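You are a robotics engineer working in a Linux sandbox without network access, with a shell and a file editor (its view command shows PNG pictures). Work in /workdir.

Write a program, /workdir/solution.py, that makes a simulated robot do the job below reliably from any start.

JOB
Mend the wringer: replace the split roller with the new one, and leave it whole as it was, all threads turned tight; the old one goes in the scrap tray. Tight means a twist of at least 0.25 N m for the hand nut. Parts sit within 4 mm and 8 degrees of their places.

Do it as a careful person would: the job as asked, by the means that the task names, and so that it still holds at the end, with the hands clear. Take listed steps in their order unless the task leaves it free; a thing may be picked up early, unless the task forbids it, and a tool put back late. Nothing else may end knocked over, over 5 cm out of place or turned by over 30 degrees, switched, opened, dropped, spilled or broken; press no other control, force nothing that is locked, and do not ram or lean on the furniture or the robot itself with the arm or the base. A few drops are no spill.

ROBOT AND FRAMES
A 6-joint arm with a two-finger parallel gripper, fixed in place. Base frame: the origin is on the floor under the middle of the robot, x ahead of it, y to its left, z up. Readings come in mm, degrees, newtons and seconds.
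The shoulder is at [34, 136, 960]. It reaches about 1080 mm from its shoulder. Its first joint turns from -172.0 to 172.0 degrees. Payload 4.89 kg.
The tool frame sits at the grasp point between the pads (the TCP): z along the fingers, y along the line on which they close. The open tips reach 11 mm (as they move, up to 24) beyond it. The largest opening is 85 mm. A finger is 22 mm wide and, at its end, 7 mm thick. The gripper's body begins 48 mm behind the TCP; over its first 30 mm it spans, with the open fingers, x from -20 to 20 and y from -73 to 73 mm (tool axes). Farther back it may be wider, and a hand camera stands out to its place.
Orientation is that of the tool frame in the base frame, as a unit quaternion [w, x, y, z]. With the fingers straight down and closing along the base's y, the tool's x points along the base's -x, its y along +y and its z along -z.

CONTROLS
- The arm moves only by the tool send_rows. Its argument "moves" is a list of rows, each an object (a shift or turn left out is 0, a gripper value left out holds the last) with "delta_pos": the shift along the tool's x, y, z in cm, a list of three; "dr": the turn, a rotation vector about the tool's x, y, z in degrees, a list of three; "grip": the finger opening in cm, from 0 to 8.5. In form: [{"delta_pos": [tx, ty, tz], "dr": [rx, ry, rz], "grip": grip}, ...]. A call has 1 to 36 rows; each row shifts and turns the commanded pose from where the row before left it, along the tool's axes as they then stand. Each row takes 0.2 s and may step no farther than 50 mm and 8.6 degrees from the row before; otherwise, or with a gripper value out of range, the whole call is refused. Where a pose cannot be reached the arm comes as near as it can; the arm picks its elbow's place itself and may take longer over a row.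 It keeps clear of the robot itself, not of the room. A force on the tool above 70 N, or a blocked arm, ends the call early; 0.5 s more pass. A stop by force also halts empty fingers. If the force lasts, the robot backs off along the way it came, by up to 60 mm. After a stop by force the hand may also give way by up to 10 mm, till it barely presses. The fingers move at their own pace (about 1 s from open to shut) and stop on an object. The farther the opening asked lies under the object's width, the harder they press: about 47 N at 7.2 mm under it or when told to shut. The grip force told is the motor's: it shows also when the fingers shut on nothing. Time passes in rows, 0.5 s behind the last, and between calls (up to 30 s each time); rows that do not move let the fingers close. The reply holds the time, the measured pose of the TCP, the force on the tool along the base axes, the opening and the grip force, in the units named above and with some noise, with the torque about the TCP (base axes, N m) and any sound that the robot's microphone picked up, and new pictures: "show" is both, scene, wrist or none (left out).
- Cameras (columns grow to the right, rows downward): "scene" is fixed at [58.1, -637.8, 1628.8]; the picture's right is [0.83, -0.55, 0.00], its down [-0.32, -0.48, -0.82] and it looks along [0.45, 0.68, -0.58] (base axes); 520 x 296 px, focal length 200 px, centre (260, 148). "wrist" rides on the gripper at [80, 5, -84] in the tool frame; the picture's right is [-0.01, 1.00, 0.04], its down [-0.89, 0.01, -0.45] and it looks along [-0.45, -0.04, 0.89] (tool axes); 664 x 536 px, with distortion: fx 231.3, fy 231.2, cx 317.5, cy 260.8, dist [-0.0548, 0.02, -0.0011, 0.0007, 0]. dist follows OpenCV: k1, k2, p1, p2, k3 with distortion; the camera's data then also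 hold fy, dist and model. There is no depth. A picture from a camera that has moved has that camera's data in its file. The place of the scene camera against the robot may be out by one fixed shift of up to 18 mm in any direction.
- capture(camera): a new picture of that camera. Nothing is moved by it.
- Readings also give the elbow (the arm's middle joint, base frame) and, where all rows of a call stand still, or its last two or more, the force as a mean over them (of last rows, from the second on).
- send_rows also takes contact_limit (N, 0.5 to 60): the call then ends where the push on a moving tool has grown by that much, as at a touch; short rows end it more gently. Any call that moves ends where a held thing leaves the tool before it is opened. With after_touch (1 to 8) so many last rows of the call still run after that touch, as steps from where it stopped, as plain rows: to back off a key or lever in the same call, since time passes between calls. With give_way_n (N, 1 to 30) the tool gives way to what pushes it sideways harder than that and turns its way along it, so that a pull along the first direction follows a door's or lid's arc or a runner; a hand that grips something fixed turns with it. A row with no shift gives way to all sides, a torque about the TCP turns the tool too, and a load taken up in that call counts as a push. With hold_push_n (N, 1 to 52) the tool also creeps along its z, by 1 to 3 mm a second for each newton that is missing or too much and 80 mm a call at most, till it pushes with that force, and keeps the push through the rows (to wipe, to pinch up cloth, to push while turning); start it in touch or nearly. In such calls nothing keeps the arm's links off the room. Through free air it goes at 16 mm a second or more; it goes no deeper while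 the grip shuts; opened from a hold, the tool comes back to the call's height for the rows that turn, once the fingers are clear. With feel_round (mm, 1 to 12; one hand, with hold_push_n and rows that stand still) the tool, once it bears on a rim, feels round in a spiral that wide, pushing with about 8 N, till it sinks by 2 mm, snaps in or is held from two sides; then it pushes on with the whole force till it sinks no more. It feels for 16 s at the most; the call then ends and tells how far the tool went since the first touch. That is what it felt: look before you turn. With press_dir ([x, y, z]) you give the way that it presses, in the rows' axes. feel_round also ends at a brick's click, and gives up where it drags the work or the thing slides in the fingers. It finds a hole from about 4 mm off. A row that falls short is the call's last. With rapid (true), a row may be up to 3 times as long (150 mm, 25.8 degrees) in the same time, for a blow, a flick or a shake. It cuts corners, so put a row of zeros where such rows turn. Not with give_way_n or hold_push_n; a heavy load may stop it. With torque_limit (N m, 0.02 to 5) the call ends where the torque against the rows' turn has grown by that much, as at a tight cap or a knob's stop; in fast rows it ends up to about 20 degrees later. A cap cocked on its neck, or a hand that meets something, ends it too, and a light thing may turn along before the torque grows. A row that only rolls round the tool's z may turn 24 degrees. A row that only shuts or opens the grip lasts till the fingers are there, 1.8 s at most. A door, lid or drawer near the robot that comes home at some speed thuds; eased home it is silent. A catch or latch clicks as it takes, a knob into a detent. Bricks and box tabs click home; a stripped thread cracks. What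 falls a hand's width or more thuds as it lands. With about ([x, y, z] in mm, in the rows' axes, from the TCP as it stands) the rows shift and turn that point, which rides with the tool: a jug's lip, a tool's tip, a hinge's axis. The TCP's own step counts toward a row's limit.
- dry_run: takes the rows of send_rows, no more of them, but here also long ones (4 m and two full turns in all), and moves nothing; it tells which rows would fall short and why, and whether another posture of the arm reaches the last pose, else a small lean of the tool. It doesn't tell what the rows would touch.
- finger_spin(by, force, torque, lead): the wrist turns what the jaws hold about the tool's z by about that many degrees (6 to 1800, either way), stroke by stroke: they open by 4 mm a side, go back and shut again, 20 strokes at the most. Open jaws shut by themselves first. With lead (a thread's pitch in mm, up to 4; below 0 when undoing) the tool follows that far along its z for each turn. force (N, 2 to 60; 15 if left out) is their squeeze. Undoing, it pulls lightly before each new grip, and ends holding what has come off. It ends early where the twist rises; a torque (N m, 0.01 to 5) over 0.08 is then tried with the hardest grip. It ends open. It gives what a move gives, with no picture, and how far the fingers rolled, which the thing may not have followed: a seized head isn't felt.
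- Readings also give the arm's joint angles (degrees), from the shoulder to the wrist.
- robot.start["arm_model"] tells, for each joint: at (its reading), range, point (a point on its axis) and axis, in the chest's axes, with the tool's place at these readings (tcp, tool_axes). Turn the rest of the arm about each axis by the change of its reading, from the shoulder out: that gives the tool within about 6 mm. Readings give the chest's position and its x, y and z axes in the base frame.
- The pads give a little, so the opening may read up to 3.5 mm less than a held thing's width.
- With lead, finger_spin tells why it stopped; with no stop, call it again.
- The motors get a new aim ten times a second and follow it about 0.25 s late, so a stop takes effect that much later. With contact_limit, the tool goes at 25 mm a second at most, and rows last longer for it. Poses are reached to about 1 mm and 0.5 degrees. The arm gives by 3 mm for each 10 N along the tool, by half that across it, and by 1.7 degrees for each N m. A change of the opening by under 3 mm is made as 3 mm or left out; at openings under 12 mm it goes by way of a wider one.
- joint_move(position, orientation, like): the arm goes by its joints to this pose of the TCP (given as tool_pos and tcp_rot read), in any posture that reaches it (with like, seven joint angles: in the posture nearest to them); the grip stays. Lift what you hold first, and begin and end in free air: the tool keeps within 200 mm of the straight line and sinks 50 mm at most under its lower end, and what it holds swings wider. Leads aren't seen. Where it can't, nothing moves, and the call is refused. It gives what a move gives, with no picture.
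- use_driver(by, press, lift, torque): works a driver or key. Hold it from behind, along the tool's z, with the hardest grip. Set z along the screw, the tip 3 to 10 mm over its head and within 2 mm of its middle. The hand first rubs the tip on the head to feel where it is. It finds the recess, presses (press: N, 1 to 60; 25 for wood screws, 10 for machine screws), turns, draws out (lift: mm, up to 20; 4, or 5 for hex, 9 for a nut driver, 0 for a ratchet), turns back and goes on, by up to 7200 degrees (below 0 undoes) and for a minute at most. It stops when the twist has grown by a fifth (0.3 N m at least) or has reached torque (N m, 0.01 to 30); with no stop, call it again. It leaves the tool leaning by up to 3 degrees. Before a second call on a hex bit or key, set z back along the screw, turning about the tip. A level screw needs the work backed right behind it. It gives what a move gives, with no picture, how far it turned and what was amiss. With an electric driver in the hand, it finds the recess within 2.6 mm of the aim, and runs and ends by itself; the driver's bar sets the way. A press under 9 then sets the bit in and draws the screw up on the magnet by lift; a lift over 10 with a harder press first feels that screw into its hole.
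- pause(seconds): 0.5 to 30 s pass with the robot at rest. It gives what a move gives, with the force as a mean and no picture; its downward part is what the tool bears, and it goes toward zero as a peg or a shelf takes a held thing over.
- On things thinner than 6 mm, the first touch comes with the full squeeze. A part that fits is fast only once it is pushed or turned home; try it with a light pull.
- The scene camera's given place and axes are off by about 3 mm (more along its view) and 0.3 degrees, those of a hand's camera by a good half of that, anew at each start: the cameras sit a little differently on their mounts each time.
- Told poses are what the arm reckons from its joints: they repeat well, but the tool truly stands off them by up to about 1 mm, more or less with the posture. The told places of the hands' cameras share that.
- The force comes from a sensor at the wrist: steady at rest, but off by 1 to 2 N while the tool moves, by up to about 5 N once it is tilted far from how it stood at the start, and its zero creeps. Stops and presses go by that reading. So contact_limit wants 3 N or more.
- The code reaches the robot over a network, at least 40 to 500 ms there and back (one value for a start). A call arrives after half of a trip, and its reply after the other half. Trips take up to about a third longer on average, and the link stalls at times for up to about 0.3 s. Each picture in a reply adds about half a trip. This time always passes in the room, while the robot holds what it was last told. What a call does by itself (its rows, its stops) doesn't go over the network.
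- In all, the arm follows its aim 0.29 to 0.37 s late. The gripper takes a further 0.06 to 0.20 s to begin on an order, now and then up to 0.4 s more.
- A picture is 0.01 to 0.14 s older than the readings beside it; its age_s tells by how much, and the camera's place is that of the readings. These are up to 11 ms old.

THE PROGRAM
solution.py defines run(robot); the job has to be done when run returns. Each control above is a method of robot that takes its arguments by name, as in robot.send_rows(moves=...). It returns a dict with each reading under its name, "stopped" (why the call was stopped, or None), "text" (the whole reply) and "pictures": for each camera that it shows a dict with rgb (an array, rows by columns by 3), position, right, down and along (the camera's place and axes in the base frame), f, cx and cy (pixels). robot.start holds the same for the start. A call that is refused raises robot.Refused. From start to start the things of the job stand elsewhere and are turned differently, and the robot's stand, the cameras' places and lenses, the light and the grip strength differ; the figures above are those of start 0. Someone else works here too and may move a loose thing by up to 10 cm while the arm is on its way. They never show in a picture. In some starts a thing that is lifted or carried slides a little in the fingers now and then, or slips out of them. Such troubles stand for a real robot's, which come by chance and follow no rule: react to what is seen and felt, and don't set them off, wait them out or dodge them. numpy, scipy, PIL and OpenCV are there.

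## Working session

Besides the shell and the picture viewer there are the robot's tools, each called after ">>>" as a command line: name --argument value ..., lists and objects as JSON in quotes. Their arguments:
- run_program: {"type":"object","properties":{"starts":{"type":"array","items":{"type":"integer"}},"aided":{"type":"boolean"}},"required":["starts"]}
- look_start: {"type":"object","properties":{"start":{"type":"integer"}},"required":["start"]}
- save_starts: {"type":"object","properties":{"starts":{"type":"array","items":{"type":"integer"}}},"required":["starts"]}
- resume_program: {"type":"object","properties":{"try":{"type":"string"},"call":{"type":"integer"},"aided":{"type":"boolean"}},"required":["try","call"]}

Start 0 reads:
time_s: 0.0
tool_pos: [393.3, 199.9, 1183.8]
tcp_rot: [0.001, 0.0, 1.0, 0.0]
wrist_force: [0.0, -0.1, -0.1]
ft_torque: [0.01, 0.0, 0.0]
width: 85.3
grasp_force: 0.1
joint angles: [10.8, -16.9, 0.0, 98.3, 81.5, 90.0, 10.8]
elbow: [-63.1, -15.9, 1367.0]
chest position: [-0.0, -0.1, 960.0]
chest axes: [[1.0, 0.0, 0.0], [0.0, 1.0, 0.0], [0.0, 0.0, 1.0]]
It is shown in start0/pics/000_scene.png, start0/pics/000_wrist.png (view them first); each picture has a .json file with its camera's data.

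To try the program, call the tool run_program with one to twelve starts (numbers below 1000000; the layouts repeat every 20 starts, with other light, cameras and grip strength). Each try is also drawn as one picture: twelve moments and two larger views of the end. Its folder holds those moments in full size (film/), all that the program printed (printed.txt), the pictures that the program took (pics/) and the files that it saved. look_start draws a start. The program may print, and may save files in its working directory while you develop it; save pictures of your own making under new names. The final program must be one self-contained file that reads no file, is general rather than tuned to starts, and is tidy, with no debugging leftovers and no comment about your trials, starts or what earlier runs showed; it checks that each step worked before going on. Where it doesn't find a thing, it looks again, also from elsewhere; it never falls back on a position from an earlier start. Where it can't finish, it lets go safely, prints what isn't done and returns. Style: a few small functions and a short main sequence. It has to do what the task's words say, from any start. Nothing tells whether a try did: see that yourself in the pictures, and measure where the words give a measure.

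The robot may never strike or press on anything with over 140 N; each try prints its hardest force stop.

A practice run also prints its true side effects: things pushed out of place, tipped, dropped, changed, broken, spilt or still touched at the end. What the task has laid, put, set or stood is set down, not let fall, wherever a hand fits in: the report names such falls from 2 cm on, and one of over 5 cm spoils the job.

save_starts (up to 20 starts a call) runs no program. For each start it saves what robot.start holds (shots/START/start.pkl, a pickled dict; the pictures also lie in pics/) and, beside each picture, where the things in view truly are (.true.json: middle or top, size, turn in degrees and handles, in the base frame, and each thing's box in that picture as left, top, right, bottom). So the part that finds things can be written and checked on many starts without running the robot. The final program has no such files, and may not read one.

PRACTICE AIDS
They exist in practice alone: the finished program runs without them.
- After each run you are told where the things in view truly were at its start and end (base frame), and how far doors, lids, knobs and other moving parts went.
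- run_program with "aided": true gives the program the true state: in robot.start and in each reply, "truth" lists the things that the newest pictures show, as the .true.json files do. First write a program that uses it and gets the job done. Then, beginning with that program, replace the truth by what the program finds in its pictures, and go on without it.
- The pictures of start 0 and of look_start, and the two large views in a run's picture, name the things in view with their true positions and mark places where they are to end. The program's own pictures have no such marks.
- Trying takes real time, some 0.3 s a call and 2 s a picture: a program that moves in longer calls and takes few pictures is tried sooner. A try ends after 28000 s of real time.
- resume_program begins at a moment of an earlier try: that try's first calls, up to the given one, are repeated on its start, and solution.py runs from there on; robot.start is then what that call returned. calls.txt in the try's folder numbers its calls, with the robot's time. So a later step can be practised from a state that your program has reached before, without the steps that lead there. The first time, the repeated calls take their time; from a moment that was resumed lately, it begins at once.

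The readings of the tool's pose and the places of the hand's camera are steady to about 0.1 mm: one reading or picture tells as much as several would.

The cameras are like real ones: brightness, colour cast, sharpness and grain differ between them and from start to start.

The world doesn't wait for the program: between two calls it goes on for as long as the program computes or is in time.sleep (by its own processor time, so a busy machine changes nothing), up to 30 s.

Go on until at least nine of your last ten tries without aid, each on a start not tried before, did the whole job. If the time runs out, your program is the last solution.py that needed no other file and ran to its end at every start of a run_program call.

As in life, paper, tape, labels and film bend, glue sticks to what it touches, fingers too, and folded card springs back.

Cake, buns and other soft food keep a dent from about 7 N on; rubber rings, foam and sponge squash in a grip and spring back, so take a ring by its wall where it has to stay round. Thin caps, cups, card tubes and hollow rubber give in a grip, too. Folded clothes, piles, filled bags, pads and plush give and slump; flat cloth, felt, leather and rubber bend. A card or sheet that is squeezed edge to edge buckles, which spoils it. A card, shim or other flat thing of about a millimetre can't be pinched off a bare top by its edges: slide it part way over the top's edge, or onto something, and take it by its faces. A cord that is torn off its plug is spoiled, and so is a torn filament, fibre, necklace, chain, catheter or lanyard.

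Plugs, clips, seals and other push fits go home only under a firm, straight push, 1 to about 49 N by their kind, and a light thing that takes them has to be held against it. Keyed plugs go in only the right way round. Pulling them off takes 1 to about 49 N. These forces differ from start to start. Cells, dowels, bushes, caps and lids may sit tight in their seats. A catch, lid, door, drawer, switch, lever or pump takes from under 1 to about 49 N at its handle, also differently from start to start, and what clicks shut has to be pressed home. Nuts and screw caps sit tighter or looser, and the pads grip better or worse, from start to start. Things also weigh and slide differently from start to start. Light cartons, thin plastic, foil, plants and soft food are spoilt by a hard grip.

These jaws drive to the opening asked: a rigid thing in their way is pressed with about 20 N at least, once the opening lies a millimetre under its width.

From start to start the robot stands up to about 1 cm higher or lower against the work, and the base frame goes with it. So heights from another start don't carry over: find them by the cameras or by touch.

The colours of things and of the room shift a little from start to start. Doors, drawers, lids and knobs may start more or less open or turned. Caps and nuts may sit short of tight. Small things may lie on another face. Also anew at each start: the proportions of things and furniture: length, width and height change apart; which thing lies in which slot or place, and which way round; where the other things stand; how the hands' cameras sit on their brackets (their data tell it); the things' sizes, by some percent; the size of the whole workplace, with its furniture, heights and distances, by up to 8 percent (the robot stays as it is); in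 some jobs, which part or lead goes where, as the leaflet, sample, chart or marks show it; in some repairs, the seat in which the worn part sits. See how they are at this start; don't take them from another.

```bash
cd /workdir && ls -laR . | head -50 && cat start0/pics/*.json; nproc; python3 -c "import cv2, scipy, numpy; print(cv2.__version__, scipy.__version__, numpy.__version__)"
```

```text
.:
total 16
drwxr-xr-x  4 agent agent 4096 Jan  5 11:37 .
drwxr-xr-x 22 root  root  4096 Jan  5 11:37 ..
drwxr-xr-x  2 agent agent 4096 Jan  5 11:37 pics
drwxr-xr-x  3 agent agent 4096 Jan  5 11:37 start0

./pics:
total 8
drwxr-xr-x 2 agent agent 4096 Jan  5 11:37 .
drwxr-xr-x 4 agent agent 4096 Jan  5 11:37 ..

./start0:
total 12
drwxr-xr-x 3 agent agent 4096 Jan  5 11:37 .
drwxr-xr-x 4 agent agent 4096 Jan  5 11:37 ..
drwxr-xr-x 2 agent agent 4096 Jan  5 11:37 pics

./start0/pics:
total 692
drwxr-xr-x 2 agent agent   4096 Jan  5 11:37 .
drwxr-xr-x 3 agent agent   4096 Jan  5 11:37 ..
-rw-r--r-- 1 agent agent    196 Jan  1  1970 000_scene.json
-rw-r--r-- 1 agent agent 241522 Jan  1  1970 000_scene.png
-rw-r--r-- 1 agent agent    273 Jan  1  1970 000_wrist.json
-rw-r--r-- 1 agent agent 448292 Jan  1  1970 000_wrist.png
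{"position": [58.1, -637.8, 1628.8], "right": [0.8338, -0.5521, 0.0], "down": [-0.3197, -0.4828, -0.8153], "along": [0.4501, 0.6798, -0.5791], "f": 200.2, "cx": 260.0, "cy": 148.0, "age_s": 0.078}{"position": [312.4, 203.1, 1267.9], "right": [0.0085, 0.999, -0.0432], "down": [0.8906, 0.0121, 0.4546], "along": [0.4547, -0.0424, -0.8896], "f": 231.3, "cx": 317.5, "cy": 260.8, "fy": 231.2, "dist": [-0.0548, 0.02, -0.0011, 0.0007, 0], "model": "radial", "age_s": 0.027}2
4.12.0 1.16.1 2.3.5
```

View /workdir/start0/pics/000_scene.png

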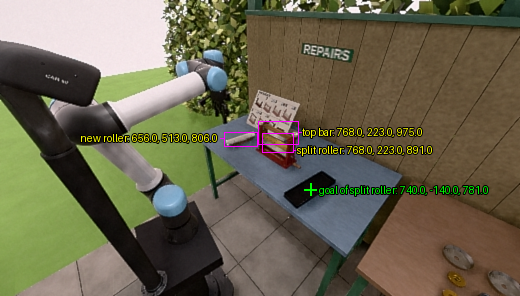

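View /workdir/start0/pics/000_wrist.png

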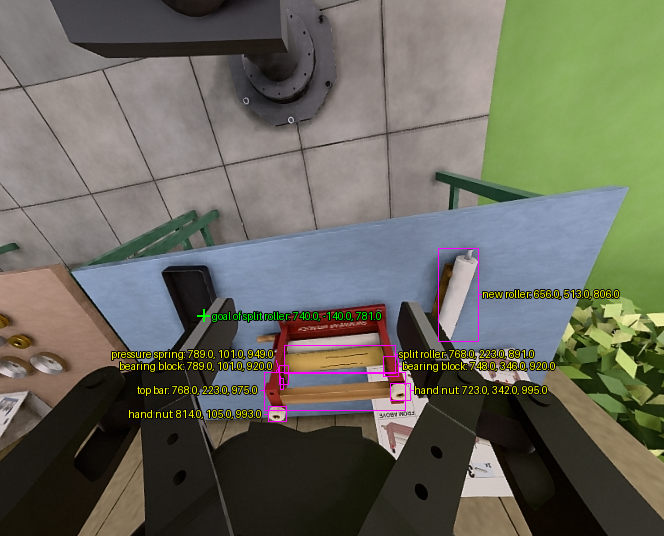

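>>> save_starts --starts '[0,1,2,3,4,5,6,7,8,9,10,11,12,13,14,15,16,17,18,19]'

```text
shots/0: start.pkl, pics/000_scene.true.json, pics/000_wrist.true.json
shots/1: start.pkl, pics/000_scene.true.json, pics/000_wrist.true.json
shots/2: start.pkl, pics/000_scene.true.json, pics/000_wrist.true.json
shots/3: start.pkl, pics/000_scene.true.json, pics/000_wrist.true.json
shots/4: start.pkl, pics/000_scene.true.json, pics/000_wrist.true.json
shots/5: start.pkl, pics/000_scene.true.json, pics/000_wrist.true.json
shots/6: start.pkl, pics/000_scene.true.json, pics/000_wrist.true.json
shots/7: start.pkl, pics/000_scene.true.json, pics/000_wrist.true.json
shots/8: start.pkl, pics/000_scene.true.json, pics/000_wrist.true.json
shots/9: start.pkl, pics/000_scene.true.json, pics/000_wrist.true.json
shots/10: start.pkl, pics/000_scene.true.json, pics/000_wrist.true.json
shots/11: start.pkl, pics/000_scene.true.json, pics/000_wrist.true.json
shots/12: start.pkl, pics/000_scene.true.json, pics/000_wrist.true.json
shots/13: start.pkl, pics/000_scene.true.json, pics/000_wrist.true.json
shots/14: start.pkl, pics/000_scene.true.json, pics/000_wrist.true.json
shots/15: start.pkl, pics/000_scene.true.json, pics/000_wrist.true.json
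shots/16: start.pkl, pics/000_scene.true.json, pics/000_wrist.true.json
shots/17: start.pkl, pics/000_scene.true.json, pics/000_wrist.true.json
shots/18: start.pkl, pics/000_scene.true.json, pics/000_wrist.true.json
shots/19: start.pkl, pics/000_scene.true.json, pics/000_wrist.true.json
```

```bash
cd /workdir && ls -R shots | head -30; cat shots/0/pics/*.true.json
```

```text
shots:
0
1
10
11
12
13
14
15
16
17
18
19
2
3
4
5
6
7
8
9

shots/0:
pics
start.pkl

shots/0/pics:
000_scene.json
000_scene.png
000_scene.true.json
{"time_s": 0.0, "things": [{"name": "new roller", "centre": [656.0, 513.0, 806.0], "size": [279.0, 42.0, 42.0], "yaw": 0.0, "tilt": 2, "foot_top_z": [784.0, 827.0], "box": [224, 132, 257, 146]}, {"name": "bearing block", "centre": [748.0, 346.0, 920.0], "size": [27.0, 36.0, 45.0], "yaw": -80.0, "tilt": 0, "foot_top_z": [897.0, 942.0]}, {"name": "bearing block", "centre": [789.0, 101.0, 920.0], "size": [27.0, 36.0, 45.0], "yaw": -80.0, "tilt": 0, "foot_top_z": [897.0, 942.0]}, {"name": "pressure spring", "centre": [789.0, 101.0, 949.0], "size": [18.0, 18.0, 32.0], "yaw": -80.0, "tilt": 0, "foot_top_z": [933.0, 965.0]}, {"name": "top bar", "centre": [768.0, 223.0, 975.0], "size": [275.0, 74.0, 18.0], "yaw": -80.0, "tilt": 0, "foot_top_z": [966.0, 984.0], "box": [258, 121, 298, 144]}, {"name": "hand nut", "centre": [723.0, 342.0, 995.0], "size": [33.0, 33.0, 19.0], "yaw": 120.0, "tilt": 0, "foot_top_z": [985.0, 1004.0]}, {"name": "hand nut", "centre": [814.0, 105.0, 993.0], "size": [33.0, 33.0, 19.0], "yaw": -80.0, "tilt": 0, "foot_top_z": [984.0, 1002.0]}, {"name": "split roller", "centre": [768.0, 223.0, 891.0], "size": [279.0, 42.0, 42.0], "yaw": -80.0, "tilt": 0, "foot_top_z": [870.0, 912.0], "box": [262, 133, 293, 152]}, {"name": "wring scrap", "top":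 [740.0, -140.0, 781.0], "size": [104.0, 313.0], "yaw": -88.0}]}{"time_s": 0.0, "things": [{"name": "new roller", "centre": [656.0, 513.0, 806.0], "size": [279.0, 42.0, 42.0], "yaw": 0.0, "tilt": 2, "foot_top_z": [784.0, 827.0], "box": [438, 248, 478, 341]}, {"name": "bearing block", "centre": [748.0, 346.0, 920.0], "size": [27.0, 36.0, 45.0], "yaw": -80.0, "tilt": 0, "foot_top_z": [897.0, 942.0], "box": [383, 356, 398, 376]}, {"name": "bearing block", "centre": [789.0, 101.0, 920.0], "size": [27.0, 36.0, 45.0], "yaw": -80.0, "tilt": 0, "foot_top_z": [897.0, 942.0], "box": [279, 365, 288, 384]}, {"name": "pressure spring", "centre": [789.0, 101.0, 949.0], "size": [18.0, 18.0, 32.0], "yaw": -80.0, "tilt": 0, "foot_top_z": [933.0, 965.0], "box": [280, 378, 283, 389]}, {"name": "top bar", "centre": [768.0, 223.0, 975.0], "size": [275.0, 74.0, 18.0], "yaw": -80.0, "tilt": 0, "foot_top_z": [966.0, 984.0], "box": [264, 372, 405, 410]}, {"name": "hand nut", "centre": [723.0, 342.0, 995.0], "size": [33.0, 33.0, 19.0], "yaw": 120.0, "tilt": 0, "foot_top_z": [985.0, 1004.0], "box": [390, 383, 410, 400]}, {"name": "hand nut", "centre": [814.0, 105.0, 993.0], "size": [33.0, 33.0, 19.0], "yaw": -80.0, "tilt": 0, "foot_top_z": [984.0, 1002.0], "box": [268, 406, 286, 421]}, {"name": "split roller", "centre": [768.0, 223.0, 891.0], "size": [279.0, 42.0, 42.0], "yaw": -80.0, "tilt": 0, "foot_top_z": [870.0, 912.0], "box": [284, 345, 395, 373]}, {"name": "wring scrap", "top": [740.0, -140.0, 781.0], "size": [104.0, 313.0], "yaw": -88.0}]}
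```

```bash
cd /workdir && cat > dump.py <<'E'
import json,pickle,sys
for s in range(20):
    d=pickle.load(open(f'shots/{s}/start.pkl','rb'))
    seen={}
    for c in('scene','wrist'):
        for t in json.load(open(f'shots/{s}/pics/000_{c}.true.json'))['things']:
            seen[(t['name'],tuple(t.get('centre',t.get('top'))))]=t
    print('==',s,d['tool_pos'],d['tcp_rot'],d['pictures']['scene']['position'],d['chest position'] if 'chest position' in d else '')
    for k,t in sorted(seen.items()):
        print('   ',k,t['size'],t['yaw'],t.get('tilt'),t.get('foot_top_z'))
print({k:v for k,v in d.items() if k!='pictures'})
print({c:{k:v for k,v in p.items() if k!='rgb'} for c,p in d['pictures'].items()})
E
python3 dump.py
```

```text
== 0 [393.3, 199.9, 1183.8] [0.001, 0.0, 1.0, 0.0] [  58.1 -637.8 1628.8] [-0.0, -0.1, 960.0]
    ('bearing block', (748.0, 346.0, 920.0)) [27.0, 36.0, 45.0] -80.0 0 [897.0, 942.0]
    ('bearing block', (789.0, 101.0, 920.0)) [27.0, 36.0, 45.0] -80.0 0 [897.0, 942.0]
    ('hand nut', (723.0, 342.0, 995.0)) [33.0, 33.0, 19.0] 120.0 0 [985.0, 1004.0]
    ('hand nut', (814.0, 105.0, 993.0)) [33.0, 33.0, 19.0] -80.0 0 [984.0, 1002.0]
    ('new roller', (656.0, 513.0, 806.0)) [279.0, 42.0, 42.0] 0.0 2 [784.0, 827.0]
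    ('pressure spring', (789.0, 101.0, 949.0)) [18.0, 18.0, 32.0] -80.0 0 [933.0, 965.0]
    ('split roller', (768.0, 223.0, 891.0)) [279.0, 42.0, 42.0] -80.0 0 [870.0, 912.0]
    ('top bar', (768.0, 223.0, 975.0)) [275.0, 74.0, 18.0] -80.0 0 [966.0, 984.0]
    ('wring scrap', (740.0, -140.0, 781.0)) [104.0, 313.0] -88.0 None None
== 1 [546.7, -124.8, 1108.8] [0.0, -0.001, 1.0, 0.0] [ 232.9  488.9 1371.7] [0.0, 0.1, 959.9]
    ('bearing block', (764.0, -468.0, 822.0)) [24.0, 31.0, 39.0] -126.0 0 [802.0, 841.0]
    ('hand nut', (746.0, -455.0, 886.0)) [29.0, 29.0, 16.0] -157.0 0 [878.0, 895.0]
    ('new roller', (788.0, -407.0, 716.0)) [243.0, 36.0, 36.0] 124.0 0 [698.0, 734.0]
    ('split roller', (700.0, -556.0, 797.0)) [243.0, 36.0, 36.0] -126.0 0 [779.0, 815.0]
    ('top bar', (700.0, -556.0, 869.0)) [239.0, 64.0, 16.0] -126.0 0 [862.0, 877.0]
    ('wring scrap', (542.0, -889.0, 701.0)) [90.0, 272.0] -140.0 None None
== 2 [190.3, -338.7, 1290.2] [0.001, 0.001, 1.0, -0.001] [  58.5 -507.  1484.9] [0.1, -0.2, 960.0]
    ('bearing block', (497.0, -598.0, 938.0)) [28.0, 37.0, 47.0] -139.0 0 [915.0, 962.0]
    ('bearing block', (691.0, -426.0, 938.0)) [28.0, 37.0, 47.0] -139.0 0 [915.0, 962.0]
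    ('hand nut', (514.0, -617.0, 1016.0)) [34.0, 34.0, 20.0] -132.0 0 [1006.0, 1026.0]
    ('hand nut', (674.0, -407.0, 1015.0)) [34.0, 34.0, 20.0] 16.0 0 [1005.0, 1025.0]
    ('new roller', (760.0, -306.0, 820.0)) [290.0, 44.0, 44.0] -54.0 2 [798.0, 843.0]
    ('pressure spring', (691.0, -426.0, 969.0)) [19.0, 19.0, 33.0] -139.0 0 [952.0, 986.0]
    ('split roller', (594.0, -512.0, 909.0)) [290.0, 44.0, 44.0] -139.0 0 [887.0, 930.0]
    ('top bar', (594.0, -512.0, 995.0)) [286.0, 77.0, 19.0] -139.0 0 [986.0, 1005.0]
    ('wring scrap', (291.0, -864.0, 794.0)) [108.0, 325.0] -111.0 None None
== 3 [511.2, -230.8, 1162.3] [0.0, 0.0, 1.0, 0.0] [ 391.3  635.5 1400.5] [-0.2, 0.2, 960.0]
    ('bearing block', (526.0, -691.0, 849.0)) [25.0, 33.0, 42.0] -148.0 0 [828.0, 870.0]
    ('hand nut', (514.0, -672.0, 919.0)) [31.0, 31.0, 18.0] 110.0 0 [910.0, 928.0]
    ('new roller', (473.0, -597.0, 736.0)) [260.0, 39.0, 39.0] -21.0 0 [716.0, 755.0]
    ('pressure spring', (526.0, -691.0, 876.0)) [17.0, 17.0, 30.0] -148.0 0 [862.0, 891.0]
    ('split roller', (428.0, -753.0, 822.0)) [260.0, 39.0, 39.0] -148.0 0 [803.0, 842.0]
    ('top bar', (428.0, -753.0, 900.0)) [256.0, 69.0, 17.0] -148.0 0 [892.0, 908.0]
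    ('wring scrap', (208.0, -977.0, 720.0)) [97.0, 291.0] -148.0 None None
== 4 [150.1, -437.3, 1234.0] [0.0, 0.0, 1.0, -0.001] [ 390.7  487.4 1623.3] [0.1, -0.1, 960.2]
    ('bearing block', (532.0, -609.0, 913.0)) [27.0, 36.0, 45.0] -134.0 0 [890.0, 935.0]
    ('bearing block', (704.0, -430.0, 913.0)) [27.0, 36.0, 45.0] -134.0 0 [890.0, 935.0]
    ('hand nut', (550.0, -627.0, 986.0)) [33.0, 33.0, 19.0] -134.0 0 [976.0, 995.0]
    ('hand nut', (686.0, -413.0, 987.0)) [33.0, 33.0, 19.0] -103.0 0 [978.0, 996.0]
    ('new roller', (502.0, -469.0, 791.0)) [278.0, 42.0, 42.0] 38.0 0 [771.0, 812.0]
    ('pressure spring', (532.0, -609.0, 942.0)) [18.0, 18.0, 32.0] -134.0 0 [926.0, 958.0]
    ('pressure spring', (704.0, -430.0, 942.0)) [18.0, 18.0, 32.0] -134.0 0 [926.0, 958.0]
    ('split roller', (618.0, -520.0, 884.0)) [278.0, 42.0, 42.0] -134.0 0 [863.0, 905.0]
    ('top bar', (618.0, -520.0, 967.0)) [274.0, 74.0, 18.0] -134.0 0 [958.0, 976.0]
    ('wring scrap', (403.0, -843.0, 775.0)) [103.0, 312.0] -146.0 None None
== 5 [556.0, -121.6, 1121.7] [0.0, 0.001, 1.0, 0.001] [ 217.3 -641.2 1539.1] [0.1, -0.2, 959.9]
    ('bearing block', (588.0, -173.0, 837.0)) [25.0, 33.0, 42.0] -97.0 0 [816.0, 858.0]
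    ('bearing block', (614.0, 57.0, 837.0)) [25.0, 33.0, 42.0] -97.0 0 [816.0, 858.0]
    ('hand nut', (591.0, 60.0, 905.0)) [31.0, 31.0, 18.0] -97.0 0 [896.0, 914.0]
    ('hand nut', (611.0, -176.0, 905.0)) [31.0, 31.0, 18.0] -97.0 0 [896.0, 914.0]
    ('new roller', (795.0, -99.0, 724.0)) [259.0, 39.0, 39.0] -124.0 0 [704.0, 743.0]
    ('split roller', (601.0, -58.0, 810.0)) [259.0, 39.0, 39.0] -97.0 0 [791.0, 830.0]
    ('top bar', (601.0, -58.0, 888.0)) [256.0, 69.0, 17.0] -97.0 0 [880.0, 896.0]
    ('wring scrap', (522.0, -358.0, 708.0)) [96.0, 291.0] -67.0 None NoneTraceback (most recent call last):
  File "/workdir/dump.py", line 10, in <module>
    print('   ',k,t['size'],t['yaw'],t.get('tilt'),t.get('foot_top_z'))
                  ~^^^^^^^^
KeyError: 'size'
```

```bash
cd /workdir && mkdir -p v && python3 -c "
import pickle,numpy as np,cv2
for c,n in(('scene',4),('wrist',4)):
    ims=[pickle.load(open(f'shots/{s}/start.pkl','rb'))['pictures'][c]['rgb'] for s in range(20)]
    print([i.shape for i in ims])
    rows=[np.hstack(ims[i:i+n]) for i in range(0,20,n)]
    cv2.imwrite(f'v/all_{c}.png',np.vstack(rows)[:,:,::-1])
"
```

```text
[(296, 520, 3), (296, 520, 3), (296, 520, 3), (296, 520, 3), (296, 520, 3), (296, 520, 3), (296, 520, 3), (296, 520, 3), (296, 520, 3), (296, 520, 3), (296, 520, 3), (296, 520, 3), (296, 520, 3), (296, 520, 3), (296, 520, 3), (296, 520, 3), (296, 520, 3), (296, 520, 3), (296, 520, 3), (296, 520, 3)]
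[(536, 664, 3), (536, 664, 3), (536, 664, 3), (536, 664, 3), (536, 664, 3), (536, 664, 3), (536, 664, 3), (536, 664, 3), (536, 664, 3), (536, 664, 3), (536, 664, 3), (536, 664, 3), (536, 664, 3), (536, 664, 3), (536, 664, 3), (536, 664, 3), (536, 664, 3), (536, 664, 3), (536, 664, 3), (536, 664, 3)]
```

```bash
cd /workdir && sed -i "s/t\['size'\],t\['yaw'\]/t.get('size',t),t.get('yaw')/" dump.py && python3 dump.py | tail -n +55
```

```text
    ('wring scrap', (522.0, -358.0, 708.0)) [96.0, 291.0] -67.0 None None
    ('wringer crank', (600.0, -70.0, 769.0)) {'name': 'wringer crank', 'centre': [600.0, -70.0, 769.0], 'moves': 'turns', 'axis': [-0.11, -0.99, 0.0], 'pivot': [601.0, -58.0, 771.0], 'now': 0.0, 'shut_open': [0.0, 360.0], 'box': [265, 202, 412, 215]} None None None
== 6 [203.5, -522.4, 1162.9] [0.0, 0.001, 1.0, 0.0] [ 406.   488.6 1565.2] [0.1, 0.2, 959.9]
    ('bearing block', (392.0, -713.0, 860.0)) [26.0, 34.0, 42.0] -149.0 0 [839.0, 881.0]
    ('bearing block', (593.0, -590.0, 860.0)) [26.0, 34.0, 42.0] -149.0 0 [839.0, 881.0]
    ('hand nut', (404.0, -733.0, 930.0)) [31.0, 31.0, 18.0] -123.0 0 [922.0, 939.0]
    ('hand nut', (581.0, -570.0, 932.0)) [31.0, 31.0, 18.0] -172.0 0 [923.0, 940.0]
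    ('new roller', (611.0, -463.0, 745.0)) [264.0, 40.0, 40.0] -58.0 0 [725.0, 764.0]
    ('pressure spring', (392.0, -713.0, 888.0)) [17.0, 17.0, 30.0] -149.0 0 [873.0, 903.0]
    ('pressure spring', (593.0, -590.0, 888.0)) [17.0, 17.0, 30.0] -149.0 0 [873.0, 903.0]
    ('split roller', (493.0, -651.0, 833.0)) [264.0, 40.0, 40.0] -149.0 0 [813.0, 852.0]
    ('top bar', (493.0, -651.0, 912.0)) [261.0, 70.0, 17.0] -149.0 0 [903.0, 920.0]
    ('wring scrap', (109.0, -806.0, 729.0)) [98.0, 297.0] -148.0 None None
== 7 [-3.2, -474.3, 1176.2] [0.0, 0.001, 1.0, -0.001] [ 218.6 -645.9 1636.8] [-0.1, 0.1, 959.9]
    ('bearing block', (418.0, -674.0, 933.0)) [29.0, 38.0, 47.0] -146.0 0 [910.0, 957.0]
    ('hand nut', (432.0, -696.0, 1011.0)) [35.0, 35.0, 20.0] -24.0 0 [1001.0, 1021.0]
    ('hand nut', (621.0, -507.0, 1013.0)) [35.0, 35.0, 20.0] 132.0 0 [1003.0, 1023.0]
    ('new roller', (677.0, -405.0, 805.0)) [294.0, 44.0, 44.0] -67.0 0 [783.0, 827.0]
    ('pressure spring', (418.0, -674.0, 964.0)) [19.0, 19.0, 34.0] -146.0 0 [947.0, 981.0]
    ('split roller', (527.0, -601.0, 903.0)) [294.0, 44.0, 44.0] -146.0 0 [881.0, 925.0]
    ('top bar', (527.0, -601.0, 991.0)) [290.0, 78.0, 19.0] -146.0 0 [981.0, 1000.0]
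    ('wring scrap', (203.0, -816.0, 787.0)) [109.0, 329.0] -163.0 None None
== 8 [-9.5, -474.2, 1185.2] [0.0, 0.0, 1.0, 0.0] [  54.2 -641.7 1453.4] [0.1, -0.1, 960.1]
    ('bearing block', (441.0, -772.0, 910.0)) [27.0, 35.0, 44.0] -141.0 0 [887.0, 932.0]
    ('bearing block', (633.0, -618.0, 910.0)) [27.0, 35.0, 44.0] -141.0 0 [887.0, 932.0]
    ('hand nut', (456.0, -791.0, 982.0)) [33.0, 33.0, 19.0] 1.0 0 [973.0, 992.0]
    ('hand nut', (617.0, -599.0, 983.0)) [33.0, 33.0, 19.0] -82.0 0 [974.0, 993.0]
    ('new roller', (652.0, -530.0, 789.0)) [276.0, 41.0, 41.0] -25.0 0 [768.0, 810.0]
    ('split roller', (537.0, -695.0, 881.0)) [276.0, 41.0, 41.0] -141.0 0 [860.0, 902.0]
    ('top bar', (537.0, -695.0, 964.0)) [272.0, 73.0, 18.0] -141.0 0 [955.0, 973.0]
    ('wring scrap', (207.0, -851.0, 772.0)) [103.0, 310.0] -159.0 None None
== 9 [-20.5, -473.6, 1217.2] [0.0, 0.0, 1.0, 0.0] [ 409.1  485.6 1645.4] [-0.0, -0.0, 960.0]
    ('bearing block', (412.0, -642.0, 932.0)) [27.0, 36.0, 45.0] -133.0 0 [910.0, 954.0]
    ('bearing block', (582.0, -462.0, 932.0)) [27.0, 36.0, 45.0] -133.0 0 [910.0, 954.0]
    ('hand nut', (430.0, -659.0, 1005.0)) [33.0, 33.0, 19.0] 86.0 0 [996.0, 1015.0]
    ('new roller', (624.0, -305.0, 811.0)) [278.0, 42.0, 42.0] -55.0 125 [782.0, 840.0]
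    ('pressure spring', (412.0, -642.0, 961.0)) [18.0, 18.0, 32.0] -133.0 0 [945.0, 977.0]
    ('pressure spring', (582.0, -462.0, 961.0)) [18.0, 18.0, 32.0] -133.0 0 [945.0, 977.0]
    ('split roller', (497.0, -552.0, 903.0)) [278.0, 42.0, 42.0] -133.0 0 [882.0, 924.0]
    ('top bar', (497.0, -552.0, 986.0)) [274.0, 73.0, 18.0] -133.0 0 [977.0, 995.0]
    ('wring scrap', (292.0, -864.0, 794.0)) [103.0, 311.0] -134.0 None None
== 10 [472.0, -264.5, 1199.8] [0.0, 0.0, 1.0, 0.0] [ 402.5  632.6 1500.6] [0.1, -0.0, 960.0]
    ('bearing block', (366.0, -721.0, 941.0)) [31.0, 40.0, 51.0] -139.0 0 [915.0, 966.0]
    ('bearing block', (580.0, -539.0, 941.0)) [31.0, 40.0, 51.0] -139.0 0 [915.0, 966.0]
    ('hand nut', (561.0, -517.0, 1024.0)) [37.0, 37.0, 21.0] 95.0 0 [1013.0, 1035.0]
    ('new roller', (826.0, -265.0, 803.0)) [315.0, 47.0, 47.0] -54.0 0 [780.0, 827.0]
    ('pressure spring', (366.0, -721.0, 974.0)) [20.0, 20.0, 36.0] -139.0 0 [956.0, 992.0]
    ('split roller', (473.0, -630.0, 908.0)) [315.0, 47.0, 47.0] -139.0 0 [885.0, 932.0]
    ('top bar', (473.0, -630.0, 1002.0)) [310.0, 83.0, 20.0] -139.0 0 [992.0, 1013.0]
    ('wring scrap', (73.0, -853.0, 784.0)) [117.0, 353.0] -141.0 None None
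== 11 [237.9, -363.6, 1205.3] [0.0, 0.0, 1.0, 0.0] [ 229.2  486.7 1555.9] [-0.2, -0.2, 959.9]
    ('bearing block', (660.0, -335.0, 847.0)) [25.0, 33.0, 41.0] -103.0 0 [826.0, 867.0]
    ('bearing block', (712.0, -112.0, 847.0)) [25.0, 33.0, 41.0] -103.0 0 [826.0, 867.0]
    ('hand nut', (682.0, -340.0, 915.0)) [30.0, 30.0, 17.0] 140.0 0 [906.0, 924.0]
    ('hand nut', (689.0, -107.0, 914.0)) [30.0, 30.0, 17.0] -103.0 0 [905.0, 923.0]
    ('new roller', (700.0, -42.0, 735.0)) [257.0, 39.0, 39.0] -174.0 0 [716.0, 754.0]
    ('pressure spring', (712.0, -112.0, 874.0)) [17.0, 17.0, 29.0] -103.0 0 [859.0, 888.0]
    ('split roller', (686.0, -224.0, 820.0)) [257.0, 39.0, 39.0] -103.0 0 [801.0, 840.0]
    ('top bar', (686.0, -224.0, 897.0)) [253.0, 68.0, 17.0] -103.0 0 [889.0, 905.0]
    ('wring scrap', (557.0, -540.0, 719.0)) [95.0, 288.0] -123.0 None None
== 12 [205.8, -529.5, 1151.7] [0.0, -0.001, 1.0, -0.001] [ 393.7  485.6 1619.7] [-0.2, 0.2, 959.8]
    ('bearing block', (558.0, -479.0, 910.0)) [26.0, 35.0, 43.0] -128.0 0 [888.0, 932.0]
    ('bearing block', (706.0, -290.0, 910.0)) [26.0, 35.0, 43.0] -128.0 0 [888.0, 932.0]
    ('hand nut', (577.0, -494.0, 981.0)) [32.0, 32.0, 18.0] -128.0 0 [971.0, 990.0]
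    ('hand nut', (687.0, -275.0, 982.0)) [32.0, 32.0, 18.0] 36.0 0 [973.0, 991.0]
    ('new roller', (736.0, -212.0, 792.0)) [269.0, 40.0, 40.0] -57.0 0 [772.0, 813.0]
    ('pressure spring', (558.0, -479.0, 938.0)) [17.0, 17.0, 31.0] -128.0 0 [923.0, 954.0]
    ('pressure spring', (706.0, -290.0, 938.0)) [17.0, 17.0, 31.0] -128.0 0 [923.0, 954.0]
    ('split roller', (632.0, -384.0, 882.0)) [269.0, 40.0, 40.0] -128.0 0 [862.0, 902.0]
    ('top bar', (632.0, -384.0, 963.0)) [266.0, 71.0, 17.0] -128.0 0 [954.0, 971.0]
    ('wring scrap', (426.0, -658.0, 776.0)) [100.0, 302.0] -150.0 None None
== 13 [469.3, -66.6, 1274.8] [0.0, 0.001, 1.0, 0.001] [ 403.   632.8 1502.5] [-0.0, -0.2, 959.8]
    ('bearing block', (616.0, -530.0, 945.0)) [29.0, 39.0, 49.0] -128.0 0 [921.0, 969.0]
    ('hand nut', (637.0, -546.0, 1024.0)) [36.0, 36.0, 21.0] -128.0 0 [1014.0, 1035.0]
    ('hand nut', (761.0, -301.0, 1024.0)) [36.0, 36.0, 21.0] -128.0 0 [1014.0, 1035.0]
    ('new roller', (875.0, -148.0, 822.0)) [302.0, 45.0, 45.0] -26.0 1 [799.0, 845.0]
    ('pressure spring', (616.0, -530.0, 977.0)) [19.0, 19.0, 35.0] -128.0 0 [960.0, 994.0]
    ('split roller', (699.0, -424.0, 914.0)) [302.0, 45.0, 45.0] -128.0 0 [891.0, 937.0]
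    ('top bar', (699.0, -424.0, 1004.0)) [298.0, 80.0, 19.0] -128.0 0 [995.0, 1014.0]
    ('wring scrap', (559.0, -716.0, 795.0)) [112.0, 339.0] -136.0 None None
== 14 [404.4, -286.8, 1057.8] [0.0, 0.0, 1.0, 0.0] [ 411.1  636.2 1356.3] [-0.0, 0.0, 960.0]
    ('bearing block', (441.0, -605.0, 804.0)) [23.0, 31.0, 39.0] -139.0 0 [785.0, 824.0]
    ('hand nut', (455.0, -621.0, 869.0)) [28.0, 28.0, 16.0] -155.0 0 [861.0, 877.0]
    ('new roller', (689.0, -399.0, 700.0)) [240.0, 36.0, 36.0] 148.0 0 [682.0, 718.0]
    ('pressure spring', (441.0, -605.0, 830.0)) [15.0, 15.0, 27.0] -139.0 0 [816.0, 843.0]
    ('split roller', (521.0, -534.0, 780.0)) [240.0, 36.0, 36.0] -139.0 0 [762.0, 798.0]
    ('top bar', (521.0, -534.0, 851.0)) [237.0, 63.0, 15.0] -139.0 0 [844.0, 859.0]
    ('wring scrap', (375.0, -759.0, 685.0)) [89.0, 269.0] -129.0 None None
    ('wringer crank', (513.0, -541.0, 741.0)) {'name': 'wringer crank', 'centre': [513.0, -541.0, 741.0], 'moves': 'turns', 'axis': [-0.75, -0.66, 0.0], 'pivot': [521.0, -534.0, 743.0], 'now': 0.0, 'shut_open': [0.0, 360.0], 'box': [106, 196, 244, 299]} None None None
== 15 [469.3, 156.3, 1173.3] [0.002, -0.001, 1.0, -0.002] [  54.6 -636.8 1463. ] [0.2, -0.1, 960.0]
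    ('bearing block', (786.0, 59.0, 913.0)) [29.0, 38.0, 48.0] -87.0 0 [889.0, 937.0]
    ('bearing block', (801.0, -205.0, 913.0)) [29.0, 38.0, 48.0] -87.0 0 [889.0, 937.0]
    ('hand nut', (759.0, 57.0, 992.0)) [35.0, 35.0, 20.0] -136.0 0 [982.0, 1002.0]
    ('hand nut', (827.0, -204.0, 993.0)) [35.0, 35.0, 20.0] -56.0 0 [983.0, 1003.0]
    ('new roller', (721.0, 110.0, 784.0)) [296.0, 44.0, 44.0] -154.0 0 [761.0, 806.0]
    ('pressure spring', (786.0, 59.0, 944.0)) [19.0, 19.0, 34.0] -87.0 0 [927.0, 961.0]
    ('split roller', (793.0, -73.0, 882.0)) [296.0, 44.0, 44.0] -87.0 0 [860.0, 905.0]
    ('top bar', (793.0, -73.0, 971.0)) [292.0, 78.0, 19.0] -87.0 0 [962.0, 981.0]
    ('wring scrap', (742.0, -508.0, 766.0)) [110.0, 332.0] -65.0 None None
== 16 [151.5, -477.7, 1132.0] [0.0, -0.001, 1.0, 0.0] [  58.  -652.6 1368.3] [0.0, -0.0, 960.0]
    ('bearing block', (369.0, -773.0, 828.0)) [24.0, 32.0, 40.0] -149.0 0 [808.0, 848.0]
    ('bearing block', (560.0, -659.0, 828.0)) [24.0, 32.0, 40.0] -149.0 0 [808.0, 848.0]
    ('hand nut', (381.0, -792.0, 893.0)) [29.0, 29.0, 17.0] -28.0 0 [885.0, 902.0]
    ('hand nut', (548.0, -639.0, 894.0)) [29.0, 29.0, 17.0] -10.0 0 [885.0, 902.0]
    ('new roller', (851.0, -468.0, 719.0)) [249.0, 37.0, 37.0] -42.0 0 [701.0, 738.0]
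    ('pressure spring', (560.0, -659.0, 854.0)) [16.0, 16.0, 28.0] -149.0 0 [840.0, 868.0]
    ('split roller', (465.0, -716.0, 802.0)) [249.0, 37.0, 37.0] -149.0 0 [783.0, 821.0]
    ('top bar', (465.0, -716.0, 877.0)) [245.0, 66.0, 16.0] -149.0 0 [869.0, 885.0]
    ('wring scrap', (185.0, -915.0, 704.0)) [92.0, 279.0] -135.0 None None
== 17 [548.9, -114.0, 1183.5] [0.0, 0.0, 1.0, 0.0] [ 217.7  632.3 1409.3] [0.1, -0.1, 959.9]
    ('bearing block', (543.0, -506.0, 854.0)) [26.0, 34.0, 43.0] -149.0 0 [832.0, 875.0]
    ('hand nut', (531.0, -485.0, 926.0)) [31.0, 31.0, 18.0] -128.0 0 [917.0, 935.0]
    ('new roller', (339.0, -503.0, 737.0)) [266.0, 40.0, 40.0] -145.0 0 [717.0, 757.0]
    ('pressure spring', (543.0, -506.0, 882.0)) [17.0, 17.0, 30.0] -149.0 0 [866.0, 897.0]
    ('split roller', (441.0, -566.0, 826.0)) [266.0, 40.0, 40.0] -149.0 0 [806.0, 846.0]
    ('top bar', (441.0, -566.0, 906.0)) [263.0, 70.0, 17.0] -149.0 0 [897.0, 915.0]
    ('wring scrap', (133.0, -716.0, 721.0)) [99.0, 299.0] -178.0 None None
== 18 [246.0, -300.6, 1282.4] [0.0, 0.0, 1.0, -0.001] [ 405.2  486.7 1498.7] [0.1, -0.1, 960.0]
    ('bearing block', (765.0, -280.0, 947.0)) [30.0, 39.0, 49.0] -99.0 0 [923.0, 972.0]
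    ('bearing block', (808.0, -10.0, 947.0)) [30.0, 39.0, 49.0] -99.0 0 [923.0, 972.0]
    ('hand nut', (781.0, -6.0, 1028.0)) [36.0, 36.0, 21.0] 60.0 0 [1018.0, 1038.0]
    ('hand nut', (792.0, -284.0, 1028.0)) [36.0, 36.0, 21.0] 150.0 0 [1018.0, 1039.0]
    ('new roller', (830.0, 175.0, 822.0)) [306.0, 46.0, 46.0] 9.0 1 [799.0, 846.0]
    ('pressure spring', (808.0, -10.0, 979.0)) [20.0, 20.0, 35.0] -99.0 0 [962.0, 997.0]
    ('split roller', (787.0, -145.0, 916.0)) [306.0, 46.0, 46.0] -99.0 0 [893.0, 939.0]
    ('top bar', (787.0, -145.0, 1007.0)) [301.0, 81.0, 20.0] -99.0 0 [997.0, 1017.0]
    ('wring scrap', (778.0, -583.0, 795.0)) [114.0, 343.0] -103.0 None None
== 19 [309.8, -440.4, 1102.1] [0.0, 0.0, 1.0, 0.0] [ 403.8  633.7 1530.2] [-0.0, -0.1, 960.0]
    ('bearing block', (743.0, -470.0, 819.0)) [25.0, 33.0, 42.0] -134.0 0 [798.0, 840.0]
    ('hand nut', (726.0, -454.0, 888.0)) [31.0, 31.0, 18.0] 70.0 0 [879.0, 897.0]
    ('new roller', (906.0, -176.0, 706.0)) [260.0, 39.0, 39.0] 126.0 0 [686.0, 725.0]
    ('pressure spring', (743.0, -470.0, 847.0)) [17.0, 17.0, 30.0] -134.0 0 [832.0, 861.0]
    ('split roller', (663.0, -554.0, 792.0)) [260.0, 39.0, 39.0] -134.0 0 [773.0, 812.0]
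    ('top bar', (663.0, -554.0, 870.0)) [256.0, 69.0, 17.0] -134.0 0 [862.0, 879.0]
    ('wring scrap', (413.0, -723.0, 690.0)) [97.0, 291.0] -155.0 None None
{'stopped': None, 'text': 'time_s: 0.0\ntool_pos: [309.8, -440.4, 1102.1]\ntcp_rot: [0.0, 0.0, 1.0, 0.0]\nwrist_force: [0.3, 0.0, 0.0]\nft_torque: [0.01, 0.05, 0.0]\nwidth: 85.2\ngrasp_force: 0.0\njoint angles: [-75.8, -0.2, 0.0, 96.2, 96.0, 90.0, -75.7]\nelbow: [65.9, 3.1, 1385.0]\nchest position: [-0.0, -0.1, 960.0]\nchest axes: [[1.0, 0.0, 0.0], [0.0, 1.0, 0.0], [0.0, 0.0, 1.0]]', 'time_s': 0.0, 'tool_pos': [309.8, -440.4, 1102.1], 'tcp_rot': [0.0, 0.0, 1.0, 0.0], 'wrist_force': [0.3, 0.0, 0.0], 'ft_torque': [0.01, 0.05, 0.0], 'width': 85.2, 'grasp_force': 0.0, 'joint angles': [-75.8, -0.2, 0.0, 96.2, 96.0, 90.0, -75.7], 'elbow': [65.9, 3.1, 1385.0], 'chest position': [-0.0, -0.1, 960.0], 'chest axes': [[1.0, 0.0, 0.0], [0.0, 1.0, 0.0], [0.0, 0.0, 1.0]], 'arm_model': {'at': [-75.78, -0.22, 0.0, 96.2, 95.98, 89.99, -75.75], 'range': [[-170.0, 170.0], [-95.0, 112.0], [0.0, 0.0], [2.0, 164.0], [-66.0, 273.0], [-170.0, 170.0], [-175.0, 175.0]], 'point': [[60.0, 0.0, 0.0], [193.8, 33.9, 0.0], [193.8, 33.9, 0.0], [66.4, 3.3, 425.0], [162.2, -374.6, 384.2], [285.3, -343.4, 384.2], [309.9, -440.4, 284.2]], 'axis': [[0.0, 0.0, 1.0], [0.9693, 0.2457, 0.0], [0.0, 0.0, 0.0], [0.9693, 0.2457, 0.0], [-0.9693, -0.2457, 0.0], [-0.2457, 0.9693, -0.0001], [0.0001, -0.0001, -1.0]], 'slides': [False, False, False, False, False, False, False], 'tcp': [309.9, -440.4, 142.2], 'tool_axes': [[-1.0, 0.0005, -0.0001], [0.0005, 1.0, -0.0001], [0.0001, -0.0001, -1.0]]}}
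{'scene': {'position': array([ 403.8,  633.7, 1530.2]), 'right': array([-0.9742, -0.2256,  0.    ]), 'down': array([-0.0815,  0.352 , -0.9324]), 'along': array([ 0.2104, -0.9084, -0.3613]), 'f': 221.6, 'cx': 260.0, 'cy': 148.0, 'age_s': 0.027}, 'wrist': {'position': array([ 229.4, -442.7, 1186.4]), 'right': array([-0.0285,  0.9985, -0.0464]), 'down': array([0.8662, 0.0479, 0.4973]), 'along': array([ 0.4988, -0.0261, -0.8663]), 'f': 259.6, 'cx': 322.5, 'cy': 278.8, 'fy': 260.1, 'dist': array([-0.0369,  0.0078,  0.0012,  0.0004,  0.    ]), 'model': 'radial', 'age_s': 0.033}}
```

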